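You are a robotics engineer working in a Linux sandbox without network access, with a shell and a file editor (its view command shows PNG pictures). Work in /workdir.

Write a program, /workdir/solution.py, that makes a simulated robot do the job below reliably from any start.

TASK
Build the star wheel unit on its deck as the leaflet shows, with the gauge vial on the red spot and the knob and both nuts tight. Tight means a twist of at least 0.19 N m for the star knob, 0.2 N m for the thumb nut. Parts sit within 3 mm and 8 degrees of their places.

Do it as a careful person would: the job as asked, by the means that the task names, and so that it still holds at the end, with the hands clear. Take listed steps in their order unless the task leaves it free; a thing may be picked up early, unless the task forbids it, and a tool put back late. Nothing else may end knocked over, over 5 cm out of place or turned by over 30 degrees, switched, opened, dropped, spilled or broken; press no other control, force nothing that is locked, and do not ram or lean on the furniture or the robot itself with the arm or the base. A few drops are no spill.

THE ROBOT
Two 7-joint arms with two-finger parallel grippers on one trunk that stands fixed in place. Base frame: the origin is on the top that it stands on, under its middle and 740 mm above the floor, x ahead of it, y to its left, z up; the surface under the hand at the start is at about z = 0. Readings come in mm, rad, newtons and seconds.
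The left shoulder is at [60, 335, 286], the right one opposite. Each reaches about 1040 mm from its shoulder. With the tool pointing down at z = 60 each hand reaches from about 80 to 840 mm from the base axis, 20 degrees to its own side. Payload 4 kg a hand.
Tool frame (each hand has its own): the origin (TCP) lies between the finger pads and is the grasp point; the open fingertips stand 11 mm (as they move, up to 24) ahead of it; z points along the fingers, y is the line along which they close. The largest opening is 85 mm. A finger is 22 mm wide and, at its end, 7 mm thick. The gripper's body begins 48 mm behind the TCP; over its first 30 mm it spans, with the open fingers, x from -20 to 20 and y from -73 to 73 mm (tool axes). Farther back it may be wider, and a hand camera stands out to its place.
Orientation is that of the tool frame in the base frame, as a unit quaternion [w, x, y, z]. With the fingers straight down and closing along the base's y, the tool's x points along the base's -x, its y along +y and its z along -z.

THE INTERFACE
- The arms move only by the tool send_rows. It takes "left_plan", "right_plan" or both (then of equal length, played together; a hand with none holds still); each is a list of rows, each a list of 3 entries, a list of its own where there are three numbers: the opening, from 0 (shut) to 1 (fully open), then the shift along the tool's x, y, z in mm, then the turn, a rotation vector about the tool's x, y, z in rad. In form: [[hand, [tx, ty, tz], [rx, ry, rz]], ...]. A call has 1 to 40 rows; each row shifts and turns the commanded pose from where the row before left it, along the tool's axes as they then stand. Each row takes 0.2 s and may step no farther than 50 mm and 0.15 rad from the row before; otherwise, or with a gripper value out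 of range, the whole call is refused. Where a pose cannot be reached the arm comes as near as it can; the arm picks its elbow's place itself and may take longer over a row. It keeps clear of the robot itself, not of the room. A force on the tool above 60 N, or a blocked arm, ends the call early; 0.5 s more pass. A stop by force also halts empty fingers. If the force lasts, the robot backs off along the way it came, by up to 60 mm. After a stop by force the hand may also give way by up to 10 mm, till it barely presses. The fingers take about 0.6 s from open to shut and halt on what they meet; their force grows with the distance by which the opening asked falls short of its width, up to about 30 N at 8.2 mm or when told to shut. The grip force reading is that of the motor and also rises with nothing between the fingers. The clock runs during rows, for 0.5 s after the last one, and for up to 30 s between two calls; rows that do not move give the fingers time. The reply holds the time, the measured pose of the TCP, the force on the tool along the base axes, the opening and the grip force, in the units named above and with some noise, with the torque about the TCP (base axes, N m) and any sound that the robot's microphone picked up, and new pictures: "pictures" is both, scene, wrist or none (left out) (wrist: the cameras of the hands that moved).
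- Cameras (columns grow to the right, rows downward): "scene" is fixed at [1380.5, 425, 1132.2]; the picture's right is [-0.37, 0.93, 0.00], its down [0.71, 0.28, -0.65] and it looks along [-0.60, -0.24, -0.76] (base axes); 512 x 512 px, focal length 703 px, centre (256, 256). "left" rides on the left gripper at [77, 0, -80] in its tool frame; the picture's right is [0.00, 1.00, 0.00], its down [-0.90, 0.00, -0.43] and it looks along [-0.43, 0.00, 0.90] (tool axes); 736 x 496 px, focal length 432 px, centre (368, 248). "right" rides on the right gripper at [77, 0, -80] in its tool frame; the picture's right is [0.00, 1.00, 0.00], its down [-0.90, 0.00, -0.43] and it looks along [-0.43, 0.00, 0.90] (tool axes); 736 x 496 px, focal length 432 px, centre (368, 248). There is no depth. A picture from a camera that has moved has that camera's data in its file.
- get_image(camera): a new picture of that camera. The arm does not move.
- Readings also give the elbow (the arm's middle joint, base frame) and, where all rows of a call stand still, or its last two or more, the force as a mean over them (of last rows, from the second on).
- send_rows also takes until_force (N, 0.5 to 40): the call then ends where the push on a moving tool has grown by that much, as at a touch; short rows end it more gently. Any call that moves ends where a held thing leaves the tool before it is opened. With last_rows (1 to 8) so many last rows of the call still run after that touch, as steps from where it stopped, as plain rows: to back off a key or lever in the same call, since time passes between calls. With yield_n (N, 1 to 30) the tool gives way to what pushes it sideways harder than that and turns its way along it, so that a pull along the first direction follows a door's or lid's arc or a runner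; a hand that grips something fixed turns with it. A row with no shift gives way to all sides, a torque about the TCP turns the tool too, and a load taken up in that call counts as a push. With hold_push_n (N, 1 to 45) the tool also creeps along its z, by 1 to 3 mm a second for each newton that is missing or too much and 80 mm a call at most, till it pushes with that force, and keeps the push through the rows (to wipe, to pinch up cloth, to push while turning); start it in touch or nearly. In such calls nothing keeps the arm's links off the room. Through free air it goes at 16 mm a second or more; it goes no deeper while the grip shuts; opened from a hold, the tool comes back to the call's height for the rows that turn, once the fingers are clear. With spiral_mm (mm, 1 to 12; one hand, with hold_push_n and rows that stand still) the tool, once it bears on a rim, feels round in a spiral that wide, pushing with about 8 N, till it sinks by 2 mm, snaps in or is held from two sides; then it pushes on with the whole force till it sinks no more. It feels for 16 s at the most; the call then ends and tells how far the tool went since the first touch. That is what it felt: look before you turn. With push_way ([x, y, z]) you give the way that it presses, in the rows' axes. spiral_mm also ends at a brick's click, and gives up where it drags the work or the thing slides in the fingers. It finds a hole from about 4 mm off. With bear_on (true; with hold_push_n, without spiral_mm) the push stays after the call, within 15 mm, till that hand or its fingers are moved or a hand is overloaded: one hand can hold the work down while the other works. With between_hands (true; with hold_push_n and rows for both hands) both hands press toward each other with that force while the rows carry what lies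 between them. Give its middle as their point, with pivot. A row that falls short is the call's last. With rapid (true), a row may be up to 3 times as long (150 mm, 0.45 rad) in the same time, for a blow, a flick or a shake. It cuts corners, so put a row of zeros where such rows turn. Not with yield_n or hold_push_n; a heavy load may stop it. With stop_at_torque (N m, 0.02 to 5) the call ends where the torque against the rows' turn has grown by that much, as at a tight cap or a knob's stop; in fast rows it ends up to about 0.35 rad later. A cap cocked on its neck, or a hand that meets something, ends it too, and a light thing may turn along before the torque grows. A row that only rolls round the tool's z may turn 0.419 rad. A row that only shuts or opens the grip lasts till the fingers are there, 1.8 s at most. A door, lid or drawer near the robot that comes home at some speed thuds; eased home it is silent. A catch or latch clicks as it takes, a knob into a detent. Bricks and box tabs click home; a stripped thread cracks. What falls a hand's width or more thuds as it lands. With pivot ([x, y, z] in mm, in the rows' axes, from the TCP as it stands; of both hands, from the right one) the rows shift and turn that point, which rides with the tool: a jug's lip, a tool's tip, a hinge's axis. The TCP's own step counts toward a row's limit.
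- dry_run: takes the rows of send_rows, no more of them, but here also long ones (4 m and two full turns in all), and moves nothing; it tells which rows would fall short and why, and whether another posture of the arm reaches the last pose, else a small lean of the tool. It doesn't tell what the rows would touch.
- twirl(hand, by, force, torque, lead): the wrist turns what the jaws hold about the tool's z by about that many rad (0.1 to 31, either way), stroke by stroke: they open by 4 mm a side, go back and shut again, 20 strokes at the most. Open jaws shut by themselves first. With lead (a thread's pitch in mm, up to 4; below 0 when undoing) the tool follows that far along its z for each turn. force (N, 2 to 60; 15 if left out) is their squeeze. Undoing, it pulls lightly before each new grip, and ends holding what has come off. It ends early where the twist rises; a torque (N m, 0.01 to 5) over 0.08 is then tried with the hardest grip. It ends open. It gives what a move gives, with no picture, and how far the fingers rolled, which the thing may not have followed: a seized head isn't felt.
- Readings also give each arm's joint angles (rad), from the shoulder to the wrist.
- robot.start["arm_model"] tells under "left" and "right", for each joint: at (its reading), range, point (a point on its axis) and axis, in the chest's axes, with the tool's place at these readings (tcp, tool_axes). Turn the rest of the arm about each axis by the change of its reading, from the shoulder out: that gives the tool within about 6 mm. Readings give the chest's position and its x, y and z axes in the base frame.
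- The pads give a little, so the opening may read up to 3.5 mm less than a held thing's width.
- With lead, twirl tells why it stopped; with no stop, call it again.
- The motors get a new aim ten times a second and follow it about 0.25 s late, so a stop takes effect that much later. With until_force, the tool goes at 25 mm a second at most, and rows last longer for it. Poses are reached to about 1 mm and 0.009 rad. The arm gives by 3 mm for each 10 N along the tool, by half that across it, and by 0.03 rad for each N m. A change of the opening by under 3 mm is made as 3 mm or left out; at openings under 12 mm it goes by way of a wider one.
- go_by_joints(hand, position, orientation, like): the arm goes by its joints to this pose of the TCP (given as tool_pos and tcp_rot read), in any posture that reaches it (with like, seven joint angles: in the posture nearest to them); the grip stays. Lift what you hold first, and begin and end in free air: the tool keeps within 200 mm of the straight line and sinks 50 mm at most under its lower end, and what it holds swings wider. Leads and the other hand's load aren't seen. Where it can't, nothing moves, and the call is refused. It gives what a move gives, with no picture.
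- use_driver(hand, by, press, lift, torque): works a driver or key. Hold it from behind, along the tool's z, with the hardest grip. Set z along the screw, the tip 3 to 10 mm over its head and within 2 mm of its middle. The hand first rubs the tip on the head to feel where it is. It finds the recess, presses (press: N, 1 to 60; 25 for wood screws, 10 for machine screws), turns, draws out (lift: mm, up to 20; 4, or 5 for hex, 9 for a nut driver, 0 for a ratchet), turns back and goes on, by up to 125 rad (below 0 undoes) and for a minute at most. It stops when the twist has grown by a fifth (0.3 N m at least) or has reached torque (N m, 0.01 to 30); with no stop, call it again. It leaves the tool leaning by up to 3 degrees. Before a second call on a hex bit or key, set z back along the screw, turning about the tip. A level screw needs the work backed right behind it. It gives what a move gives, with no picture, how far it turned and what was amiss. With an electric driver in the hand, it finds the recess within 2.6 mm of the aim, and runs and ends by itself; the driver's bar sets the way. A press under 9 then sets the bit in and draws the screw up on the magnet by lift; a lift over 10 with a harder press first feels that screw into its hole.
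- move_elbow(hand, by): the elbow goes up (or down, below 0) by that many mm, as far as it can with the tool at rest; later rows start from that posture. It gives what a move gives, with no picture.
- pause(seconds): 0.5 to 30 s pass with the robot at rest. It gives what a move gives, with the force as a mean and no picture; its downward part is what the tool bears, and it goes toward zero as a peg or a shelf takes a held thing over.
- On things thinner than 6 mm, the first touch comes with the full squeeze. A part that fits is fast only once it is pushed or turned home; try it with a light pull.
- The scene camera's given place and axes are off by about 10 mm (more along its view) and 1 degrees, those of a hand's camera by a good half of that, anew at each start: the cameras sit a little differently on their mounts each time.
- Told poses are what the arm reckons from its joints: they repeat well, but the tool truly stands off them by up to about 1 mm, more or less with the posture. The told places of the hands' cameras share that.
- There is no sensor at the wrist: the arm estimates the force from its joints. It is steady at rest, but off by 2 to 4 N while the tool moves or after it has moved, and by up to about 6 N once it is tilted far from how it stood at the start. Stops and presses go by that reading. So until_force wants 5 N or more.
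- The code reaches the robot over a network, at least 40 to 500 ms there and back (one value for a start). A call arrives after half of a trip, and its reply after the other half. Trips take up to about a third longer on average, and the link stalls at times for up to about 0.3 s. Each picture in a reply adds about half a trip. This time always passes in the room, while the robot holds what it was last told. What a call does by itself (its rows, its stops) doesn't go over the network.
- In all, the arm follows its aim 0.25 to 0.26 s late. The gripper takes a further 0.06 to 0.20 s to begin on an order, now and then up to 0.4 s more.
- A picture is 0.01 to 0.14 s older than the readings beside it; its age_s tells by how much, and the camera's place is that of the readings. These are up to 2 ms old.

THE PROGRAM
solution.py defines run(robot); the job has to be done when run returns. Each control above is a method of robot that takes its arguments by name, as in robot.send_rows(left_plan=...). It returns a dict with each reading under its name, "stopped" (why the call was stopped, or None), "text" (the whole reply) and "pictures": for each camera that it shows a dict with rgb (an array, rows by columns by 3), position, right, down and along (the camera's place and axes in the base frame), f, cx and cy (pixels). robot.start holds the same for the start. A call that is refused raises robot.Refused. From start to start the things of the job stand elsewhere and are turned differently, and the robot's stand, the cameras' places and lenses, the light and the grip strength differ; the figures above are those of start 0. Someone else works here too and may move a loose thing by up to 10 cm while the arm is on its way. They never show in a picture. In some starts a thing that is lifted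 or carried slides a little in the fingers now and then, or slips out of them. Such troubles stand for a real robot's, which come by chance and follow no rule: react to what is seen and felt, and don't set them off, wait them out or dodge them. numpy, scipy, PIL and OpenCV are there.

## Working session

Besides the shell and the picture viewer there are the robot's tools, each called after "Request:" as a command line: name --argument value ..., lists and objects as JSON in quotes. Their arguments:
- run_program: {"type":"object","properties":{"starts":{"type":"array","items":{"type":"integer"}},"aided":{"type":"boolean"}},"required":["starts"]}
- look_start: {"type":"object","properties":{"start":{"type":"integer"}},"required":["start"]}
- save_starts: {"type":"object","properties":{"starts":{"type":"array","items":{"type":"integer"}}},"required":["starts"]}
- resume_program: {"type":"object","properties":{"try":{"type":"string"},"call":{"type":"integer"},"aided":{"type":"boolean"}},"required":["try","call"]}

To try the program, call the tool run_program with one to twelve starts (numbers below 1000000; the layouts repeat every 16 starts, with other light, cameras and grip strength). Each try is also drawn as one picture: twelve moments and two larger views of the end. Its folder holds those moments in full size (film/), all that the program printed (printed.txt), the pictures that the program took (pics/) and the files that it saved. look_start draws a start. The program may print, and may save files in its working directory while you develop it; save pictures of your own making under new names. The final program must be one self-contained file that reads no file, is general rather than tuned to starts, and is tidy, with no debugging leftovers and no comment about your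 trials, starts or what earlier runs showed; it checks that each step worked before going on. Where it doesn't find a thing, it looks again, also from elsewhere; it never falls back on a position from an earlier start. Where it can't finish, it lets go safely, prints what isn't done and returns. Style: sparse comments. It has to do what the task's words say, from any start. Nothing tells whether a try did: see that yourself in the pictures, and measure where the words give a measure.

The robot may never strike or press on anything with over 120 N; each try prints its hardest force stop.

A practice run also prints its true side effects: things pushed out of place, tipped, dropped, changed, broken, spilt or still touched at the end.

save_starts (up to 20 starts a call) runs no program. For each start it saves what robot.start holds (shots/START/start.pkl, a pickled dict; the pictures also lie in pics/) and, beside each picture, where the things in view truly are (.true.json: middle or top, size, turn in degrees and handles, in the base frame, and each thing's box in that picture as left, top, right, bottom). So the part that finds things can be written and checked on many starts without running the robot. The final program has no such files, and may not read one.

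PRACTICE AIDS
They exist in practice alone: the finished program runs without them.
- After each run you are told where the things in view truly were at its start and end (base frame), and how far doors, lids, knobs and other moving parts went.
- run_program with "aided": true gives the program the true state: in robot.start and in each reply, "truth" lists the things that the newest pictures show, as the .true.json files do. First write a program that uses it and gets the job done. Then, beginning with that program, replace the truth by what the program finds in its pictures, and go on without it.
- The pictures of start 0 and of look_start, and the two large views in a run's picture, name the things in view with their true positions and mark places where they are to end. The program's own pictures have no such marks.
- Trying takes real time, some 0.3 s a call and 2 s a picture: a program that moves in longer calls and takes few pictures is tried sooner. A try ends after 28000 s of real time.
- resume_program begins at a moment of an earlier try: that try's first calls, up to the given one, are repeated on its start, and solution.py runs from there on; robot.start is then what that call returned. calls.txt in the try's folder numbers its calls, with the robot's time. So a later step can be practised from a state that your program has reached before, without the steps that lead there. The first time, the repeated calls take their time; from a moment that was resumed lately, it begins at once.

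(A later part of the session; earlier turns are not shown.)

```bash
cd /workdir && cat src/c_parts.py
```

```text
# ---------------------------------------------------------------- finding the parts

ON_BENCH = (4, 4, 0.05, 0.0005, 0.0005, 0.08)
ON_SEAT = (0.5, 0.5, 2.5, 0.01, 0.01, 0.03)
ASKEW = (6, 6, 10, 0.15, 0.15, 0.08)


def hidden_by(cylinders, points, eye):
    """Whether the upright cylinders stand between each point and the eye."""
    rays = eye - points
    rays /= np.linalg.norm(rays, axis=1, keepdims=True)
    x, y, z = (points[:, None] + rays[:, None] * np.arange(2.0, 110, 3)[:, None]).T[..., None]
    cx, cy, radius, bottom, top = np.array(cylinders, float).T
    return (((x - cx) ** 2 + (y - cy) ** 2 < radius ** 2) & (z > bottom) & (z < top)).any((0, 2))


def hole_edges(kind):
    return np.vstack([level_edges(hole, kind.height - 0.6) for hole in kind.holes] or [np.zeros((0, 6))])


def visible_edges(kind, pose, eye):
    """The edges of a part that can be seen from eye, in the part's frame."""
    eye = apply(inverse(pose), eye)
    rows = [hole_edges(kind)]
    for outline, bottom, top, flare in kind.layers:
        facing = ((eye[:2] - outline[:, :2]) * outline[:, 2:]).sum(1) > 0
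        wide = np.c_[outline[:, :2] + flare * outline[:, 2:], outline[:, 2:]]
        rows += [level_edges(outline[facing | (eye[2] > top)], top),
                 level_edges(wide[facing | (eye[2] < bottom)][::2], bottom)]
        radii = np.hypot(*wide[:, :2].T)
        if np.ptp(radii) < 0.01 and np.hypot(*eye[:2]) > 2 * radii[0]:
            for side in (-1, 1):
                angle = np.arctan2(eye[1], eye[0]) + side * np.arccos(radii[0] / np.hypot(*eye[:2]))
                rows.append([(*polar(radii[0], angle), z, 0, 0, 1) for z in np.arange(bottom + 2, top - 1, 2.5)])
    edges = np.vstack(rows)
    return edges[~hidden_by(np.array(kind.solids) + (0, 0, -2, 0.8, -0.8), edges[:, :3], eye)]


def edge_agreement(view, poses, edges, shrink=1):
    """For each of many poses, how well the edges follow those of the picture, shrunk so many times."""
    cosine, sine = view.directions(shrink)
    pixels, ahead = (view.project(points @ poses[:, :3, :3].transpose(0, 2, 1) + poses[:, None, :3, 3])
                     for points in (edges[:, :3], edges[:, :3] + 0.1 * edges[:, 3:]))
    angles = 2 * np.arctan2(*(ahead - pixels).T[::-1]).T
    pixels = (pixels + 0.5) / shrink - 0.5
    return -(sample(cosine, pixels) * np.cos(angles) + sample(sine, pixels) * np.sin(angles)).mean(1)


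def robust_step(misses, start):
    """The numbers near 0 that bring most of the misses to 0, for misses that are about linear near start."""
    first, unit = misses(start), np.eye(len(start))
    slopes = np.array([(misses(start + 0.01 * step) - first) / 0.01 for step in unit]).T
    first, x = first - slopes @ start, start
    for scale in (1.5, 1.0, 0.7, 0.5, 0.5, 0.5, 0.5, 0.5):
        trusted = slopes.T / (1 + ((first + slopes @ x) / scale) ** 2)
        x = np.linalg.solve(trusted @ slopes + 0.36 * unit, -trusted @ first)
    return x


def fit_part(views, kind, pose, spread=ON_BENCH, axes=None, reaches=(2.5, 1.5, 1.0), blockers=(), edges=None):
    """Draws the part's edges onto those in the pictures; gives the pose and the share of edges that agree.

    The pose may change by about spread (three shifts, three turns) along axes, which are level unless given.
    """
    axes = frame(pose[:3, 3]) if axes is None else axes
    local, x = inverse(axes) @ pose, np.zeros(6)

    def moved(x):
        return axes @ twist(x * spread) @ local

    def misses(x):
        now = moved(x)
        return np.concatenate([((view.project(apply(now, points)) - pixels) * across).sum(1) / blur
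                               for view, points, pixels, across, blur in found])

    for reach in reaches:
        found, weights, count, now = [], [], 0, moved(x)
        for view in views:
            shown = visible_edges(kind, now, view.eye) if edges is None else edges
            if len(blockers) and len(shown):
                shown = shown[~hidden_by(blockers, apply(now, shown[:, :3]), view.eye)]
            if len(shown):
                scale = view.f / np.linalg.norm(apply(now, (kind.grip_x, 0, kind.height)) - view.eye)
                pixels, across, weight, seen = find_edges(view, now, shown, max(2, reach * scale))
                found.append((view, shown[:, :3], pixels, across, max(1, 0.4 * scale)))
                weights.append(weight)
                count += seen.sum()
        if count < 15:
            return pose, 0.0
        weights = np.concatenate(weights)
        x = robust_step(lambda x: misses(x) * weights, x)
    return moved(x), weights[np.abs(misses(x)) < 0.75].sum() / count


def hue_at(view, kind, pose, z):
    pixels = view.project(apply(pose, np.c_[kind.face, np.full(len(kind.face), z)]))
    pixels = pixels[view.shows(pixels)]
    if len(pixels) < 3:
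        return None
    colour = np.median(sample(view.image, pixels[None])[0], 0) / view.grey
    red, green, blue = colour / (colour.max() + 0.15)
    tints = {"red": red - max(green, blue) - 0.1, "green": green - max(red, blue), "blue": blue - max(red, green),
             "yellow": min(red, green) - blue, "grey": 0.11}
    return max(tints, key=tints.get)


def turn_to_holes(views, kind, pose):
    """Settles the turn that the outline of a wheel or of the guide leaves open, by its holes."""
    if kind not in (WHITE, BLUE, GUIDE):
        return pose
    turns = np.linspace(-0.15, 0.15, 61) if kind is GUIDE else (0, PI / 4)
    poses = np.array([pose @ flat(yaw=turn) for turn in turns])
    return poses[np.argmax(sum(edge_agreement(view, poses, hole_edges(kind), view.shrink_for(pose[:3, 3], 0.7))
                               for view in views))]


def sightings(view, kind, plane, half, count=6):
    """Where on the plane, within half of its origin, a picture seems to show a part of this kind; with scores."""
    if kind is VIAL:
        found, centre = [], plane[:3, 3]
        shifts = np.mgrid[-16:16.1:1.0, -16:16.1:1.0, 0:1].reshape(3, -1).T
        for pixel, _ in blobs((redness(view.image / view.grey) > 0.25) & (view.open > 0), 150):
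            guess = flat(*view.on_plane(pixel, centre[2] + 45)[0, :2], centre[2])
            if np.abs(guess[:2, 3] - centre[:2]).max() < half + 16:
                poses = np.array([shifted(guess, shift) for shift in shifts])
                edges = visible_edges(kind, guess, view.eye)
                scores = edge_agreement(view, poses, edges, view.shrink_for(guess[:3, 3], 0.7))
                found.append((poses[scores.argmax()], scores.max()))
        return found
    outline, _, top, _ = kind.layers[0]
    size = np.hypot(*outline[:, :2].T).max()
    step = 1.0 if size < 30 else 2.0 if size < 100 else 3.0
    if top == kind.height:
        outline = np.vstack([outline, *kind.holes])
    yaws = np.linspace(0, kind.period, 1 + int(kind.period * min(size, 85) / step / 1.4), endpoint=False)
    found = best_matches(view, plane @ flat(z=top), half, step, outline - (kind.grip_x, 0, 0, 0), yaws, count, 0.2)
    found = [(pose @ flat(-kind.grip_x, 0, -top), score) for pose, score in found]
    return [(pose, score) for pose, score in found if hue_at(view, kind, pose, top) == kind.hue]


def in_sight(view, kind, pose):
    """The share of the part's top outline that lies open to view."""
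    outline, _, top, _ = kind.layers[0]
    return view.shows(view.project(apply(pose, level_edges(outline, top)[:, :3]))).mean()


def rated(views, kind, pose, spread=ON_BENCH):
    """An upright part fitted to the pictures, with a score from its outline and its holes that is near 1 at best."""
    pose, _ = fit_part(views, kind, pose, spread, reaches=(2.5,))
    pose, share = fit_part(views, kind, turn_to_holes(views, kind, pose), spread)
    outline, _, top, _ = kind.layers[0]
    agreements = []
    for edges in (level_edges(outline, top), hole_edges(kind)):
        seen = [(view, edges[view.shows(view.project(apply(pose, edges[:, :3])))]) for view in views]
        seen = [edge_agreement(view, pose[None], shown, view.shrink_for(pose[:3, 3], 0.7))[0]
                for view, shown in seen if len(shown) > 7]
        agreements += [np.mean(seen)] if seen else []
    return Part(kind, pose, (2 * min(agreements, default=0) + share) / 3)


def find_parts(views, kind, centre, half, exposed=0.7, guesses=()):
    """Upright parts of one kind that the pictures agree on, the surest first."""
    seen = [item for view in views for item in sightings(view, kind, flat(*centre), half)]
    seen.sort(key=lambda item: -item[1])
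    parts = []
    for pose in [*guesses, *(pose for pose, score in seen[:12] if score > 0.6 * seen[0][1])]:
        point = apply(pose, (kind.grip_x, 0, 0))
        good = [view for view in views if in_sight(view, kind, pose) > exposed]
        known = any(np.linalg.norm(point - part.grip_point) < (6 if part.score > 0.6 else 1.5) for part in parts)
        if good and not known:
            parts.append(rated(good, kind, pose))
    distinct = []
    for part in sorted(parts, key=lambda part: -part.score):
        if all(np.linalg.norm(part.grip_point - other.grip_point) > kind.width - 2 for other in distinct):
            distinct.append(part)
    return distinct


def find_askew(views, kind, centre, half):
    """The best fit of a squat part at any height and slant; it scores less than an equal fit on a level top."""
    slants = [(lean, 2 * PI * k / count) for lean, count in ((0, 1), (0.2, 6), (0.45, 10)) for k in range(count)]
    planes = [flat(*centre[:2], z + 40 * lean, way) @ frame(rotation=rot_y(lean))
              for lean, way in slants for z in (5, 25, 45)]
    seen = sorted((item for plane in planes for item in sightings(views[0], kind, plane, half, 1)),
                  key=lambda item: -item[1])
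    parts = [Part(kind, flat(*centre))]
    for pose, _ in seen[:6]:
        for some in (views[:1], views):
            axes = flat(*Part(kind, pose).middle)
            pose, _ = fit_part(some, kind, pose, ASKEW, axes, (4, 4, 2.5, 1.5))
        parts.append(rated(views, kind, pose, ASKEW))
    best = max((part for part in parts if part.upright), key=lambda part: part.score)
    return replace(best, score=best.score - 0.1)


def busy_places(view, kind, centre, half, count=5):
    """Where near centre the picture has the most edges within the size of a part of this kind."""
    step, raised = 1.5, flat(*centre) @ flat(z=min(kind.width, kind.height) / 2)
    image, valid = view.plan(raised, half, step)
    if not valid.any():
        return []
    edges = np.hypot(*direction_field(image, cv2.erode(valid, np.ones((3, 3))))) ** 2
    near, wide = (cv2.GaussianBlur(edges, (0, 0), k * kind.size / step) for k in (0.3, 0.9))
    busy, places = near - wide, []
    while len(places) < count and busy.max() > 0.03:
        row, column = np.unravel_index(busy.argmax(), busy.shape)
        places.append(centre + (np.array([column, row, len(busy) // 2]) - len(busy) // 2) * step)
        cv2.circle(busy, (int(column), int(row)), int(0.8 * kind.size / step), 0, -1)
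    return places


def sketch(kind, pose, eye, rays):
    """A made-up picture of a round part, with its outline, its faces and holes, and shading across its sides."""
    eye, rays = apply(inverse(pose), eye), rays @ pose[:3, :3] + 1e-9
    image, nearest = np.zeros(rays.shape, np.float32), np.inf
    a, b = (rays[..., :2] ** 2).sum(-1), rays[..., :2] @ eye[:2]
    for i, (_, _, radius, bottom, top) in enumerate(kind.solids):
        root = np.sqrt(np.maximum(b ** 2 - a * (eye[:2] @ eye[:2] - radius ** 2), 0))
        ends = np.sort((np.array([bottom, top]) - eye[2]) / rays[..., 2:])
        enter = np.maximum((-b - root) / a, ends[..., 0])
        hit = enter < np.minimum(np.minimum((root - b) / a, ends[..., 1]), nearest)
        x, y, z = np.moveaxis(eye + rays * enter[..., None], -1, 0)
        side = enter > ends[..., 0]
        face = ~side & ((np.hypot(x, y) > kind.bore) | (z > 1) & (not kind.holes))
        shade = side * (x * eye[1] - y * eye[0]) / np.hypot(*eye[:2]) * 6 / kind.size
        image[hit] = np.dstack([np.full(x.shape, 3 + 2 * i), 4 * face, shade])[hit]
        nearest = np.where(hit, enter, nearest)
    return image


def likeness(view, kind, poses, middle):
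    """For each pose, how like its sketch the picture is at the best place near middle, and that place; or None."""
    def directions(relief, valid):
        field = np.dstack(direction_field((relief + 10) ** 2, valid))
        return cv2.GaussianBlur(field * np.linalg.norm(field, axis=2, keepdims=True), (0, 0), 2.3)

    step, half, play = kind.size / 44, 35, 18
    ahead = (middle - view.eye) / np.linalg.norm(middle - view.eye)
    right = np.cross(view.pose[:3, 1], ahead)
    right /= np.linalg.norm(right)
    plane = frame(middle, np.array([right, np.cross(ahead, right), ahead]).T)
    image, valid = view.plan(plane, (half + play + 0.5) * step, step)
    if valid[half:-half, half:-half].mean() < 0.6:
        return None
    relief = np.sqrt(image + 10) / 3
    seen = directions(relief - cv2.GaussianBlur(relief, (0, 0), 6), valid)
    cells, rows, clear = np.arange(-half, half + 1) * step, [], valid.astype(np.float32)
    rays = apply(plane, np.dstack(np.meshgrid(cells, cells, 0))) - view.eye
    for pose in poses:
        drawn = directions(sketch(kind, pose, view.eye, rays), np.ones(rays.shape[:2], np.uint8))
        weight = (drawn ** 2).sum(2)
        shown = cv2.matchTemplate(clear, weight / weight.sum(), cv2.TM_CCORR)
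        scores = cv2.matchTemplate(seen, drawn, cv2.TM_CCORR_NORMED) / np.sqrt(np.maximum(shown, 0.7))
        _, score, _, cell = cv2.minMaxLoc(scores)
        own = Part(kind, pose).middle
        pixel = view.project(own + plane[:3, :2] @ np.subtract(cell, play) * step)
        rows.append((score, *view.on_plane(pixel, own[2])[0, :2]))
    return np.array(rows)


def identify(views, kind, place):
    """A part of this kind near place, upright or tumbled as the pictures suit best, with a score near 1 at best."""
    leans = kind.leans if kind.period else (0, *kind.leans)
    poses = [flat(*place, yaw) @ resting(kind, lean, 0) for lean in leans
             for yaw in (np.arange(36) * PI / 18 if 0 < lean < PI else (0,))]
    seen = [likeness(view, kind, poses, place + UP * kind.width / 2) for view in views]
    seen = [rows for rows in seen if rows is not None]
    if not seen:
        return Part(kind, poses[0])
    scores, *spots = np.mean(seen, 0).T
    scores -= 0.04 * np.maximum(np.hypot(*np.std(seen, 0).T[1:]) - 2.5, 0)
    best = scores.argmax()
    pose = shifted(poses[best], np.r_[np.array(spots)[:, best] - place[:2], 0])
    tinted = any(hue_at(view, kind, pose, kind.height / 2) == kind.hue for view in views)
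    return Part(kind, pose, scores[best] * (1 if tinted else 0.6))


class Hold:
    """A part between the fingers, followed by the edges that it showed when it was gripped."""

    def __init__(self, view, part, along):
        def pinch(pose):
            return Part(part.kind, pose @ flat(yaw=along)).pinch

        self.part, self.kind, self.width = part, part.kind, view.opening
        aside = apply(inverse(view.tool), pinch(part.pose))[1]
        pose, _ = fit_part([view], self.kind, shifted(part.pose, -aside * view.tool[:3, 1] * (1, 1, 0)))
        edges = visible_edges(self.kind, pose, view.eye)
        pixels, _, weight, _ = find_edges(view, pose, edges, 2.5)
        points = apply(pose, edges[:, :3])
        depth = (points - view.eye) @ view.pose[:3, 2:3]
        points += ((pixels - view.project(points)) * depth / view.f) @ view.pose[:3, :2].T
        self.edges = np.c_[apply(inverse(pose), points), edges[:, 3:]][weight > 0.6]
        self.pose = inverse(view.tool) @ pose
        self.pads = inverse(pose) @ frame(pinch(pose), rot_z(heading_and_tilt(view.tool)[0]))

    def update(self, view, blockers=()):
        """Finds how the part lies in the fingers now, and gives the share of its edges that agree."""
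        def fitted(pose, spread, reaches):
            spread = (spread, 0.3, spread, 0.005, 0.015 * spread, 0.015 * spread * (self.kind.period > 0))
            return fit_part([view], self.kind, pose, spread, pose @ self.pads, reaches, blockers, self.edges)

        before = view.tool @ self.pose
        pose, share = fitted(before, 0.25, (0.6, 0.6))
        if share < 0.85 and len(self.edges) > 15:
            axes = before @ self.pads
            slides = np.mgrid[-9:9.1:1.0, -13:4.1:1.0, -0.42:0.43:0.03].reshape(3, -1).T
            poses = np.tile(np.eye(4), (len(slides), 1, 1))
            poses[:, [0, 2], 3] = slides[:, :2]
            poses[:, :3, :3] = Rotation.from_rotvec(slides[:, 2:] * (0, 1, 0)).as_matrix()
            poses = axes @ poses @ inverse(self.pads)
            scores = edge_agreement(view, poses, self.edges[::1 + len(self.edges) // 120], 3)
            scores -= 0.002 * np.linalg.norm(slides * (1, 1, 30), axis=1)
            for start in (before, poses[scores.argmax()]):
                other, other_share = fitted(start, 2.0, (1.5, 1.0, 0.6))
                if other_share > share + 0.08:
                    pose, share = other, other_share
        if share > 0.6:
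            self.pose = inverse(view.tool) @ pose
        return share
```

```bash
cd /workdir && cat src/a_base.py
```

```text
"""Builds the star wheel unit on its deck, in the order of the leaflet.

Lengths are in mm and angles in rad. Poses are 4 x 4 matrices in the base frame.
"""
from contextlib import suppress
from dataclasses import dataclass, replace
from itertools import permutations

import cv2
import numpy as np
from scipy.optimize import least_squares
from scipy.spatial.transform import Rotation

PI = np.pi
UP = np.array([0.0, 0.0, 1.0])


class Trouble(Exception):
    """A step that could not be done."""


# ---------------------------------------------------------------- geometry

def wrap(angle, period=2 * PI):
    return (angle + period / 2) % period - period / 2


def rot_z(angle):
    c, s = np.cos(angle), np.sin(angle)
    return np.array([[c, -s, 0], [s, c, 0], [0, 0, 1.0]])


def rot_y(angle):
    c, s = np.cos(angle), np.sin(angle)
    return np.array([[c, 0, s], [0, 1.0, 0], [-s, 0, c]])


def frame(position=(0, 0, 0), rotation=np.eye(3)):
    pose = np.eye(4)
    pose[:3, :3], pose[:3, 3] = rotation, position
    return pose


def flat(x=0.0, y=0.0, z=0.0, yaw=0.0):
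    return frame((x, y, z), rot_z(yaw))


def twist(six):
    return frame(six[:3], Rotation.from_rotvec(six[3:]).as_matrix())


def inverse(pose):
    return frame(-pose[:3, 3] @ pose[:3, :3], pose[:3, :3].T)


def apply(pose, points):
    return np.asarray(points, float) @ pose[:3, :3].T + pose[:3, 3]


def shifted(pose, by):
    return frame(pose[:3, 3] + by, pose[:3, :3])


def yaw_of(pose):
    return np.arctan2(pose[1, 0] - pose[0, 1], pose[0, 0] + pose[1, 1])


def lean_of(pose):
    return np.arccos(np.clip(pose[2, 2], -1, 1))


def apart(a, b):
    return np.hypot(*(a[:2, 3] - b[:2, 3]))


def aim(heading, tilt):
    """Tool axes with the camera toward heading and the fingers leaning that way by tilt."""
    return rot_z(heading) @ rot_y(-tilt) @ np.diag([1.0, -1.0, -1.0])


def heading_and_tilt(pose):
    heading = np.arctan2(pose[0, 1], -pose[1, 1])
    return heading, np.arctan2(pose[:3, 2] @ rot_z(heading)[:, 0], -pose[2, 2])


def polar(radius, angle):
    return np.stack([radius * np.cos(angle), radius * np.sin(angle)], -1)


# ---------------------------------------------------------------- the parts

def arc(radius, start=0.0, end=2 * PI, count=48, centre=(0, 0), sign=1):
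    """A piece of outline, as rows of x, y and the outward normal."""
    angles = start + (np.arange(count) + 0.5) / count * (end - start)
    return np.c_[polar(radius, angles) + centre, polar(sign, angles)]


def segment(a, b, count):
    a, b = np.array(a, float), np.array(b, float)
    normal = (b - a)[::-1] * (1, -1) / np.linalg.norm(b - a)
    return np.c_[a + np.linspace(0.08, 0.92, count)[:, None] * (b - a), np.tile(normal, (count, 1))]


def rectangle(x0, x1, y0, y1, count):
    corners = [(x0, y0), (x1, y0), (x1, y1), (x0, y1)]
    return np.vstack([segment(corners[i - 1], corners[i], count) for i in range(4)])


def star_outline():
    pieces = []
    for a in np.arange(8) * PI / 4:
        pieces += [arc(66, a + 0.27, a + PI / 4 - 0.27, 5),
                   arc(15.65, a + PI - 1.45, a + PI + 1.45, 11, polar(64, a), -1)]
    return np.vstack(pieces)


def guide_outline():
    return np.vstack([arc(120, -0.93, 0.93, 44), arc(79.7, -0.92, 0.92, 32, sign=-1),
                      segment(polar(120, 0.979), polar(80, 0.979), 8),
                      segment(polar(80, -0.979), polar(120, -0.979), 8)])


def knob_outline():
    angles = np.arange(70) * 2 * PI / 70
    points = polar(20.7 + 1.9 * np.cos(7 * angles), angles)
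    normals = (np.roll(points, -1, 0) - np.roll(points, 1, 0))[:, ::-1] * (1, -1)
    return np.c_[points, normals / np.linalg.norm(normals, axis=1, keepdims=True)]


# The deck's frame lies on its top at the shaft, with x toward the red spot.
DECK_TOP = 12.0
SPOT = np.array([64.0, 0.0])
STUDS = polar(104.0, np.radians([44.0, -44.0]))
SHAFT_TOP, STUD_TOP = 88.0, 46.0
DECK_BOX = (-84.4, 134.1, -124.2, 124.2)
DECK_EDGES = rectangle(*DECK_BOX, 30)
SPOT_EDGES = arc(15.25, count=60, centre=SPOT)
LABEL_EDGES = rectangle(-82.1, -65.85, 25.0, 95.05, 10)

# The leaflet's frame lies at the middle of its foot, with x toward the deck.
LEAFLET_HALF, LEAFLET_RUN, LEAFLET_TOP, LEAFLET_DEPTH = 212.0, 154.0, 265.0, 195.0


@dataclass(eq=False)
class Kind:
    name: str
    height: float
    layers: list        # (top outline, bottom, top, how much wider below), the most telling one first
    holes: list         # outlines in the top face
    solids: list        # upright cylinders (x, y, radius, bottom, top)
    face: np.ndarray    # points on the top of the first layer
    width: float        # between the fingers
    grip_z: float       # height of the fingertips
    grip_x: float = 0
    hue: str = "grey"
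    period: float = 0   # turn that repeats the outline; 0 for a round part
    pitch: float = 0    # of its thread
    bore: float = 0     # radius of the hole underneath
    sure: float = 0.7   # score from which a sighting is believed
    leans: tuple = ()   # in which it can come to rest, other than upright

    @property
    def size(self):
        return max(self.width, self.height)

    @property
    def squat(self):
        return self.height <= self.width / 2


def circle(radius):
    return arc(radius, count=16)[:, :2]


def ring_kind(name, radius, bore, height, grip_z, **more):
    return Kind(name, height, [(arc(radius - 0.2), 0.7, height, 0.1)], [arc(bore + 0.05, count=24, sign=-1)],
                [(0, 0, radius, 0, height)], circle((radius + bore + 1) / 2), 2 * radius, grip_z,
                bore=bore, leans=(PI / 2,), **more)


def wheel_kind(name, hue):
    teeth = [(*polar(55, a), 12.5, 0, 10) for a in (np.arange(8) + 0.5) * PI / 4]
    return Kind(name, 22, [(star_outline(), 0, 10, 0), (arc(21.85), 10, 22, 0.1)],
                [rectangle(-8.3, 8.3, -8.3, 8.3, 6) * (1, 1, -1, -1)],
                [(0, 0, 49, 0, 10), (0, 0, 22, 10, 22), *teeth], circle(41), 44, 12, hue=hue, period=PI / 4)


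COLLAR = ring_kind("bronze collar", 21, 10.75, 10, 1.8, hue="yellow")
SPACER = ring_kind("black spacer", 19, 10.75, 14, 2.5, sure=0.6)
DISC = ring_kind("clamp disc", 21, 5.25, 10, 1.8)
SLEEVE = ring_kind("steel sleeve", 10, 5.25, 22, 6, sure=0.8)
WHITE = wheel_kind("white star wheel", "grey")
BLUE = wheel_kind("blue star wheel", "blue")
GUIDE = Kind("curved guide", 12, [(guide_outline(), 0, 12, 0)],
             [arc(5.1, count=16, centre=stud, sign=-1) for stud in STUDS],
             [(*polar(100, a), 21, 0, 12) for a in np.linspace(-0.85, 0.85, 13)],
             arc(100, -0.65, 0.65, 16)[:, :2], 40.5, 2, grip_x=99.6, hue="green", period=2 * PI)
NUT = Kind("thumb nut", 26, [(arc(11.35), 14.5, 26, 1.1), (arc(8, count=24), 0.3, 14, 0)], [],
           [(0, 0, 12.3, 14.5, 26), (0, 0, 7.7, 0, 14.5)], circle(6), 24.5, 13, pitch=1.25, bore=4.6,
           leans=(1.26, PI / 2, PI))
KNOB = Kind("star knob", 28, [(knob_outline(), 15, 28, 0.7), (arc(10, count=24), 0.3, 14, 0)], [],
            [(0, 0, 23, 14, 28), (0, 0, 11, 0, 14)], circle(11), 45, 13, period=2 * PI / 7, pitch=1.5, bore=5.6,
            sure=0.64, leans=(0.95, PI / 2, PI))
VIAL = Kind("red gauge vial", 77, [(arc(9.5, count=56), 65, 77, 0.4), (arc(15), 0.3, 57, 0)], [],
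            [(0, 0, 15, 0, 60), (0, 0, 10, 60, 77)], circle(5), 20, 65, hue="red", leans=(PI / 2,))
STOCK = {BLUE: 1, WHITE: 1, GUIDE: 1, VIAL: 1, COLLAR: 1, KNOB: 1, DISC: 1, SPACER: 1, SLEEVE: 2, NUT: 2}


@dataclass(eq=False)
class Part:
    kind: Kind
    pose: np.ndarray
    score: float = 0
    fitted: bool = False
    lost: bool = False
    tight: bool = False
    doubts: int = 0     # how often an unsure sighting has been taken for it

    @property
    def upright(self):
        return lean_of(self.pose) <= 0.6

    @property
    def lying(self):
        return 0.6 < lean_of(self.pose) < 2.6

    @property
    def axis_heading(self):
        return np.arctan2(self.pose[1, 2], self.pose[0, 2])

    @property
    def middle(self):
        return apply(self.pose, (self.kind.grip_x, 0, self.kind.height / 2))

    @property
    def pinch(self):
        """The middle of what the fingers take hold of."""
        return apply(self.pose, (self.kind.grip_x, 0, (self.kind.grip_z + self.kind.height) / 2))

    @property
    def grip_point(self):
        """The point under the pinch, level with the part's lowest point."""
        return np.r_[self.pinch[:2], self.cylinders()[:, 3].min()]

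    def lose(self, near, how):
        """Marks the part to be looked for round that place, and gives the trouble to raise."""
        self.pose = flat(*near[:2]) @ flat(-self.kind.grip_x)
        self.fitted, self.lost = False, True
        return Trouble("the %s %s" % (self.kind.name, how))

    def cylinders(self):
        """Upright cylinders round the part."""
        x, y, radius, bottom, top = np.array(self.kind.solids, float).T
        middles, half = apply(self.pose, np.c_[x, y, (bottom + top) / 2]), (top - bottom) / 2
        slant = np.hypot(*self.pose[:2, 2])
        reach = half * abs(self.pose[2, 2]) + radius * slant
        return np.c_[middles[:, :2], np.hypot(radius, half * slant), middles[:, 2] - reach, middles[:, 2] + reach]


def resting(kind, lean, spin):
    """The pose of a part that rests on the x-y plane with its middle over the origin, leaning toward x."""
    part = Part(kind, frame(rotation=rot_y(lean) @ rot_z(spin)))
    return shifted(part.pose, -np.r_[part.middle[:2], part.grip_point[2]])


# ---------------------------------------------------------------- the hand's shape

def tip_ahead(opening):
    """How far the fingertips stand ahead of the TCP."""
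    return np.sqrt(57.15 ** 2 - (opening / 2 - 5) ** 2) - 32.5


def hand_spheres(opening):
    """Rows of x, y, z and radius in the tool's frame; the first 24 are the pads."""
    tip, half = tip_ahead(opening), opening / 2
    pad = [(x, half + 3.5, tip - back, 3.5) for x in (-7.5, 0, 7.5) for back in (3.5, 13, 24, 35)]
    finger = [(0, half + 6.5, tip - back, 6.5) for back in (18, 27, 36)]
    finger += [(x, half + out, tip - 51, 9) for x in (-7, 7) for out in (3, 14, 26)]
    for k in (0.33, 0.66, 1):
        z = tip - 53 + k * (-29 - tip)
        finger += [(0, half + 26 + k * (36 - half), z, 10)]
        finger += [(x, half + 3 + k * (10 - half), z, 7) for x in (-12, 12)]
    body = [(x, y, -60, 10) for x in (-8, 8) for y in (-12, 0, 12)]
    body += [(0, -22, -84, 22), (0, 22, -84, 22), (0, 0, -128, 42), (0, 0, -170, 42), (0, 0, -215, 45),
             (0, 0, -260, 48), (0, 0, -310, 55), (82, 0, -103, 24), (50, 0, -120, 12), (62, -24, -160, 27),
             (62, 24, -160, 27), (-44, 0, -98, 19), (-44, 0, -115, 19)]
    mirror = (1, -1, 1, 1)
    return np.vstack([pad, np.multiply(pad, mirror), finger, np.multiply(finger, mirror), body])
```

```bash
cd /workdir && sed -n 1,300p src/d_arm.py
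```

```text
# ---------------------------------------------------------------- the arms

UPPER_ARM, FOREARM, WRIST_TO_TCP, LINK_RADIUS = 420.8, 314.4, 309.5, 52.0
ELBOW_SWING = 100.0     # for each rad that the wrist turns
FULL_OPENING = 85.0


def between(start, goal, step, turn=0.13):
    """Poses along the straight way from start (left out) to goal."""
    spin = Rotation.from_matrix(start[:3, :3].T @ goal[:3, :3]).as_rotvec()
    way = goal[:3, 3] - start[:3, 3]
    count = int(max(1, np.ceil(np.linalg.norm(way) / step), np.ceil(np.linalg.norm(spin) / turn)))
    return [frame(start[:3, 3] + way * k, start[:3, :3] @ Rotation.from_rotvec(spin * k).as_matrix())
            for k in np.arange(1, count + 1) / count]


class Arm:
    def __init__(self, robot, side):
        self.robot, self.side = robot, side
        self.sign = 1 if side == "left" else -1
        self.shoulder = np.array(robot.start["chest position"]) + (*robot.start["arm_model"][side]["point"][0][:2], 0)
        self.parking = frame(self.shoulder + (470, 0, 165), aim(0, 0.3))
        self.grip = FULL_OPENING
        self.take(robot.start)
        self.goal = self.pose
        self.mount = inverse(self.pose) @ camera_pose(robot.start["pictures"][side])
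        self.deck = self.hold = None

    def take(self, reply):
        self.reply = reply
        w, x, y, z = reply[self.side + "_tcp_rot"]
        self.pose = frame(reply[self.side + "_tool_pos"], Rotation.from_quat([x, y, z, w]).as_matrix())
        self.opening = reply[self.side + "_opening"]
        self.joints = np.array(reply[self.side + "_joint angles"])
        self.elbow = np.array(reply[self.side + "_elbow"])
        return reply

    def bearing(self, point):
        return np.arctan2(*(point[:2] - self.shoulder[:2])[::-1])

    def posture(self, pose):
        """Joint angles with the elbow on top, how well they keep off their limits, the elbow and the wrist."""
        wrist = pose[:3, 3] - WRIST_TO_TCP * pose[:3, 2]
        way = wrist - self.shoulder
        length, bearing = np.linalg.norm(way), self.bearing(wrist)
        bend = np.arccos(np.clip((length ** 2 - UPPER_ARM ** 2 - FOREARM ** 2) / (2 * UPPER_ARM * FOREARM), -1, 1))
        lean = np.arccos(way[2] / length) - np.arctan2(FOREARM * np.sin(bend), UPPER_ARM + FOREARM * np.cos(bend))
        rest = (rot_z(bearing) @ rot_y(lean + bend)).T @ pose[:3, :3] @ rot_z(PI)
        swing, nod = np.arctan2(rest[1, 2], rest[0, 2]), np.arccos(np.clip(rest[2, 2], -1, 1))
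        roll = np.arctan2(rest[2, 1], -rest[2, 0])
        joints = np.array([-bearing * self.sign, lean, 0, bend, swing * self.sign, nod, roll * self.sign])
        slack = min(lean - 0.02, (724 - length) / 100, 2.44 - bend, rest[0, 2] - 0.17, 1.95 - nod,
                    2.6 - abs(roll), 2.2 - abs(bearing))
        return joints, slack, self.shoulder + rot_z(bearing) @ rot_y(lean) @ UP * UPPER_ARM, wrist

    def link_spheres(self, pose):
        """Spheres round the links, wider at the elbow, which swings aside as the tool rolls."""
        _, _, elbow, wrist = self.posture(pose)
        along = np.linspace(0, 1, 7)[:, None]
        centres = np.vstack([wrist + along[1:] * (elbow - wrist), elbow + along[1:-2] * (self.shoulder - elbow)])
        return np.c_[centres, LINK_RADIUS + 25 * np.r_[along[1:], 1 - along[1:-2]]]

    def elbow_astray(self):
        return np.linalg.norm(self.elbow - self.posture(self.pose)[2])

    def flipped(self):
        """Whether the shoulder or the wrist has gone over into its mirrored posture."""
        return self.joints[1] < -0.1 or self.joints[5] < 0

    def centre_elbow(self):
        for _ in range(3):
            if self.elbow_astray() > 25:
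                self.take(self.robot.move_elbow(hand=self.side, by=150))

    def unfold(self):
        """Rises, and goes by the joints to the parking place."""
        self.move(shifted(self.goal, UP * max(0, 380 - self.goal[2, 3])))
        x, y, z, w = Rotation.from_matrix(self.parking[:3, :3]).as_quat()
        with suppress(self.robot.Refused):
            self.take(self.robot.go_by_joints(hand=self.side, position=self.parking[:3, 3].tolist(),
                                              orientation=[w, x, y, z], like=self.posture(self.parking)[0].tolist()))
        self.goal = self.pose

    def follow(self, poses, **options):
        """Sends the poses as rows, and tells whether they all ran."""
        for first in range(0, len(poses), 40):
            rows = []
            for pose in poses[first:first + 40]:
                step = inverse(self.goal) @ pose
                rows.append([float(np.clip(self.grip / FULL_OPENING, 0, 1)), step[:3, 3].tolist(),
                             Rotation.from_matrix(step[:3, :3]).as_rotvec().tolist()])
                self.goal = pose
            reply = self.take(self.robot.send_rows(**{self.side + "_plan": rows}, **options))
            arrived = not reply["stopped"] and np.linalg.norm(self.pose[:3, 3] - self.goal[:3, 3]) < 4.5
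            if not arrived:
                self.goal = self.pose
            if self.hold and self.opening < self.hold.width / 2:
                part, self.hold = self.hold.part, None
                raise part.lose(self.pose[:3, 3], "slipped out of the fingers")
            if not arrived:
                return False
        return True

    def move(self, goal, step=25, **options):
        return self.follow(between(self.goal, goal, step), **options)

    def settle(self, goal, step=25):
        """Moves to goal and takes out what the arm falls short by."""
        arrived = self.move(goal, step)
        for _ in range(3):
            miss = inverse(self.pose) @ goal
            if np.linalg.norm(miss[:3, 3]) < 0.45 and Rotation.from_matrix(miss[:3, :3]).magnitude() < 0.006:
                break
            self.goal = self.pose
            arrived = self.move(goal)
        return arrived

    def feel_in(self):
        """Presses down and feels round in a spiral till the held part sinks in."""
        self.follow([self.goal] * 3, hold_push_n=7, spiral_mm=4, push_way=(-self.goal[2, :3]).tolist())

    def unroll(self):
        """Rolls the tool back to the middle of its range."""
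        guess = -1.3 * self.sign * self.joints[6]
        turn = guess + wrap(-self.sign * self.posture(self.pose)[0][6] - guess)
        return self.follow([self.goal @ flat(yaw=turn * k) for k in np.linspace(0, 1, int(abs(turn) / 0.3) + 2)[1:]])

        self.grip = opening
        self.follow([self.goal])

    def twirl(self, by, force, torque, lead):
        """Turns what stands between the fingers, and tells whether the twist rose to that torque."""
        reply = self.take(self.robot.twirl(hand=self.side, by=by, force=force, torque=torque, lead=lead))
        self.goal, self.grip = self.pose, self.opening
        return "twist" in (reply["stopped"] or "")

    def shape(self):
        """Spheres round the hand and what it holds."""
        if self.hold:
            return np.vstack([hand_spheres(self.opening), load_spheres(self.hold.kind, self.hold.pose)])
        return np.vstack([hand_spheres(self.opening), hand_spheres(self.grip)])

    def look(self):
        self.follow([self.goal], pictures="wrist")
        return View(self.reply["pictures"][self.side], self.pose, self.mount, self.opening)


class Room:
    """What is known to stand around, and ways through it for one arm while the other is parked."""

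    def __init__(self, arms):
        self.arms = arms
        self.deck = self.leaflet = self.ground = None
        self.parts, self.obstacles = [], []

    def posts(self):
        """The shaft and the studs, as upright cylinders."""
        if self.deck is None:
            return []
        shaft = self.deck[:2, 3]
        return ([(*shaft, 11, 0, DECK_TOP + 66), (*shaft, 5, 0, DECK_TOP + SHAFT_TOP)] +
                [(*apply(self.deck, (*stud, 0))[:2], 5, 0, DECK_TOP + STUD_TOP) for stud in STUDS])

    def cylinders(self, leave_out, wary=False):
        rows = [(0, 0, 75, 0, 900), (-60, 0, 90, 0, 900)] + [(*arm.shoulder[:2], 52, 0, 240) for arm in self.arms]
        rows += self.posts() + self.obstacles
        for part in self.parts:
            if part not in leave_out:
                rows += list(part.cylinders())
                if wary and part.kind is VIAL and not part.fitted:
                    rows.append((*part.pose[:2, 3], 115, 0, VIAL.height))
        return np.array(rows, float)

    def blockers(self, part):
        """What may hide the part from a camera."""
        return self.cylinders([part])[4:] + (0, 0, -1, 1, -1)

    def part_on(self, seat):
        return next((part for part in self.parts if part.fitted and part.kind is seat.kind
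                     and apart(part.pose, self.deck @ seat.pose) < 10), None)

    def done(self, seat):
        part = self.part_on(seat)
        return part is not None and (part.tight or not part.kind.pitch)

    def tops(self):
        """The middles and half sizes of the flat tops above the bench."""
        known = [part for part in self.parts if not part.lost]
        stack = [part.pose[2, 3] + part.kind.height for part in known if apart(part.pose, self.deck) < 5
                 and part.kind is not GUIDE]
        tops = [(apply(self.deck, (25, 0, 0)), 130)] + [(np.r_[self.deck[:2, 3], z], 25) for z in sorted(stack)[-1:]]
        return tops + [(apply(part.pose, (part.kind.grip_x, 0, part.kind.layers[0][2])), 90)
                       for part in known if part.kind in KEYED]

    def bears(self, point, stray):
        """Whether the stray part could rest at that point, with something under it and nothing in its way."""
        core = min(stray.kind.width, stray.kind.height) / 2
        spheres = np.array([(*point, stray.kind.width / 4), (*(point + core * UP), core - 3)])
        under, within = self.gaps(spheres, None, [stray])
        return within > 0 and (under < 0 or point[2] < 5)

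    def off_wall(self, points):
        """The least distance to the wall, which stands behind the leaflet and behind both shoulders."""
        if self.leaflet is None:
            return np.full(np.shape(points)[:-1], 1000.0)
        to_leaflet = inverse(self.leaflet)
        behind = max([LEAFLET_DEPTH + 30] + [100 - apply(to_leaflet, arm.shoulder)[0] for arm in self.arms])
        return apply(to_leaflet, points)[..., 0] + behind

    def gaps(self, spheres, arm, leave_out=(), wary=False):
        """For each sphere, the distance to the nearest thing above the bench."""
        centres, radii = spheres[:, :3], spheres[:, 3]
        posts = self.cylinders(leave_out, wary)
        out = np.hypot(centres[:, :1] - posts[:, 0], centres[:, 1:2] - posts[:, 1]) - posts[:, 2]
        over = np.maximum(centres[:, 2:] - posts[:, 4], posts[:, 3] - centres[:, 2:])
        gaps = [(np.hypot(np.maximum(out, 0), np.maximum(over, 0)) + np.minimum(np.maximum(out, over), 0)).min(1)]
        if self.deck is not None:
            x, y, z = apply(inverse(self.deck), centres).T
            out = [np.maximum(DECK_BOX[0] - x, x - DECK_BOX[1]), np.abs(y) - DECK_BOX[3], z]
            gaps.append(np.linalg.norm(np.maximum(out, 0), axis=0))
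        if self.leaflet is not None:
            x, y, z = apply(inverse(self.leaflet), centres).T
            face = (x * LEAFLET_TOP + z * LEAFLET_RUN) / np.hypot(LEAFLET_TOP, LEAFLET_RUN)
            out = [np.maximum(face, z - LEAFLET_TOP), np.abs(y) - LEAFLET_HALF]
            gaps += [np.linalg.norm(np.maximum(out, 0), axis=0) - np.clip(0.1 * z, 0, 6), self.off_wall(centres)]
        for other in self.arms:
            if other is not arm:
                hand = hand_spheres(FULL_OPENING)[::3]
                body = np.vstack([np.c_[apply(other.parking, hand[:, :3]), hand[:, 3] + 25],
                                  other.link_spheres(other.parking)])
                gaps.append((np.linalg.norm(centres[:, None] - body[:, :3], axis=2) - body[:, 3] - 20).min(1))
        return np.min(gaps, 0) - radii

    def clearance(self, arm, poses, shape, leave_out=(), wary=False, floor=False):
        """The least gap round the arm and its shape at these poses; minus infinity if one is out of reach."""
        spheres = []
        for pose in poses:
            if arm.posture(pose)[1] < -0.03:
                return -np.inf
            spheres += [np.c_[apply(pose, shape[:, :3]), shape[:, 3]], arm.link_spheres(pose)]
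        spheres = np.vstack(spheres)
        gap = self.gaps(spheres, arm, leave_out, wary).min()
        return min(gap, (spheres[:, 2] - spheres[:, 3]).min() - 30) if floor else gap

    def route(self, arm, start, goal, shape, leave_out=()):
        """Legs of a clear way from start to goal: up, round the shoulder, and down. None if there is none."""
        def cylindrical(pose):
            heading, tilt = heading_and_tilt(pose)
            bearing, radius = arm.bearing(pose[:3, 3]), np.hypot(*(pose[:2, 3] - arm.shoulder[:2]))
            return np.array([bearing, radius, pose[2, 3], wrap(heading - bearing), tilt])

        def cartesian(bearing, radius, z, turn, tilt):
            return frame((*(arm.shoulder[:2] + polar(radius, bearing)), z), aim(bearing + turn, tilt))

        def swing(a, b, bow):
            one, two = cylindrical(a), cylindrical(b)
            spans = np.abs(two - one) * (max(one[1], two[1]), 1, 1, 200, 200)
            count = int(np.hypot(np.linalg.norm(spans), 2 * bow) / 28) + 1
            poses = [a] + [cartesian(*(one + k * (two - one) + (0, bow * np.sin(PI * k), 0, 0, 0)))
                           for k in np.arange(1, count) / count] + [b]
            return [pose for pair in zip(poses, poses[1:]) for pose in between(*pair, 45, 0.145)]

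        ends = min(4, *(self.clearance(arm, [pose], shape, leave_out) - 1 for pose in (start, goal)))
        if ends == -np.inf:
            return None
        best, best_gap = None, 1.5
        for wary in (True, False):
            for bow in (0, -70, 70, -150):
                for height in (0, *range(60, 200, 15), *range(200, 460, 40)):
                    if 0 < height <= min(start[2, 3], goal[2, 3]):
                        continue
                    a, b = (shifted(pose, UP * max(0, height - pose[2, 3])) for pose in (start, goal))
                    legs = [between(start, a, 30), swing(a, b, bow), between(b, goal, 25)]
                    gap = self.clearance(arm, legs[1], shape, leave_out, wary, floor=True)
                    if gap > best_gap and self.clearance(arm, legs[0] + legs[2], shape, leave_out) >= ends:
                        best, best_gap = legs, gap + 0.5
                        if gap >= 14:
                            return legs
        return best

    def viewpoint(self, arm, target, distance, turns=(0, 0.5, -0.5, 1, -1, 1.6, -1.6),
                  tilts=(0.45, 0.25, 0.65, 0, 0.85, -0.2, 1.05)):
        """A clear pose of the tool from which its camera looks at target; None if there is none."""
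        shape = hand_spheres(FULL_OPENING)
        for tilt in tilts:
            for turn in turns:
                axes = frame(rotation=aim(arm.bearing(target) + turn, tilt))
                camera = axes @ arm.mount
                pose = shifted(axes, target - distance * camera[:3, 2] - camera[:3, 3])
                if arm.posture(pose)[1] > 0 and self.clearance(arm, [pose], shape, floor=True) > 20:
                    return pose
        return None


# ---------------------------------------------------------------- grasps

TILTS = (0, 0.26, -0.26, 0.5, -0.5, 0.7, 0.85, 0.97, 1.08)
RIGHTING_TILTS = np.arange(-0.78, 1.1, 0.13)
```

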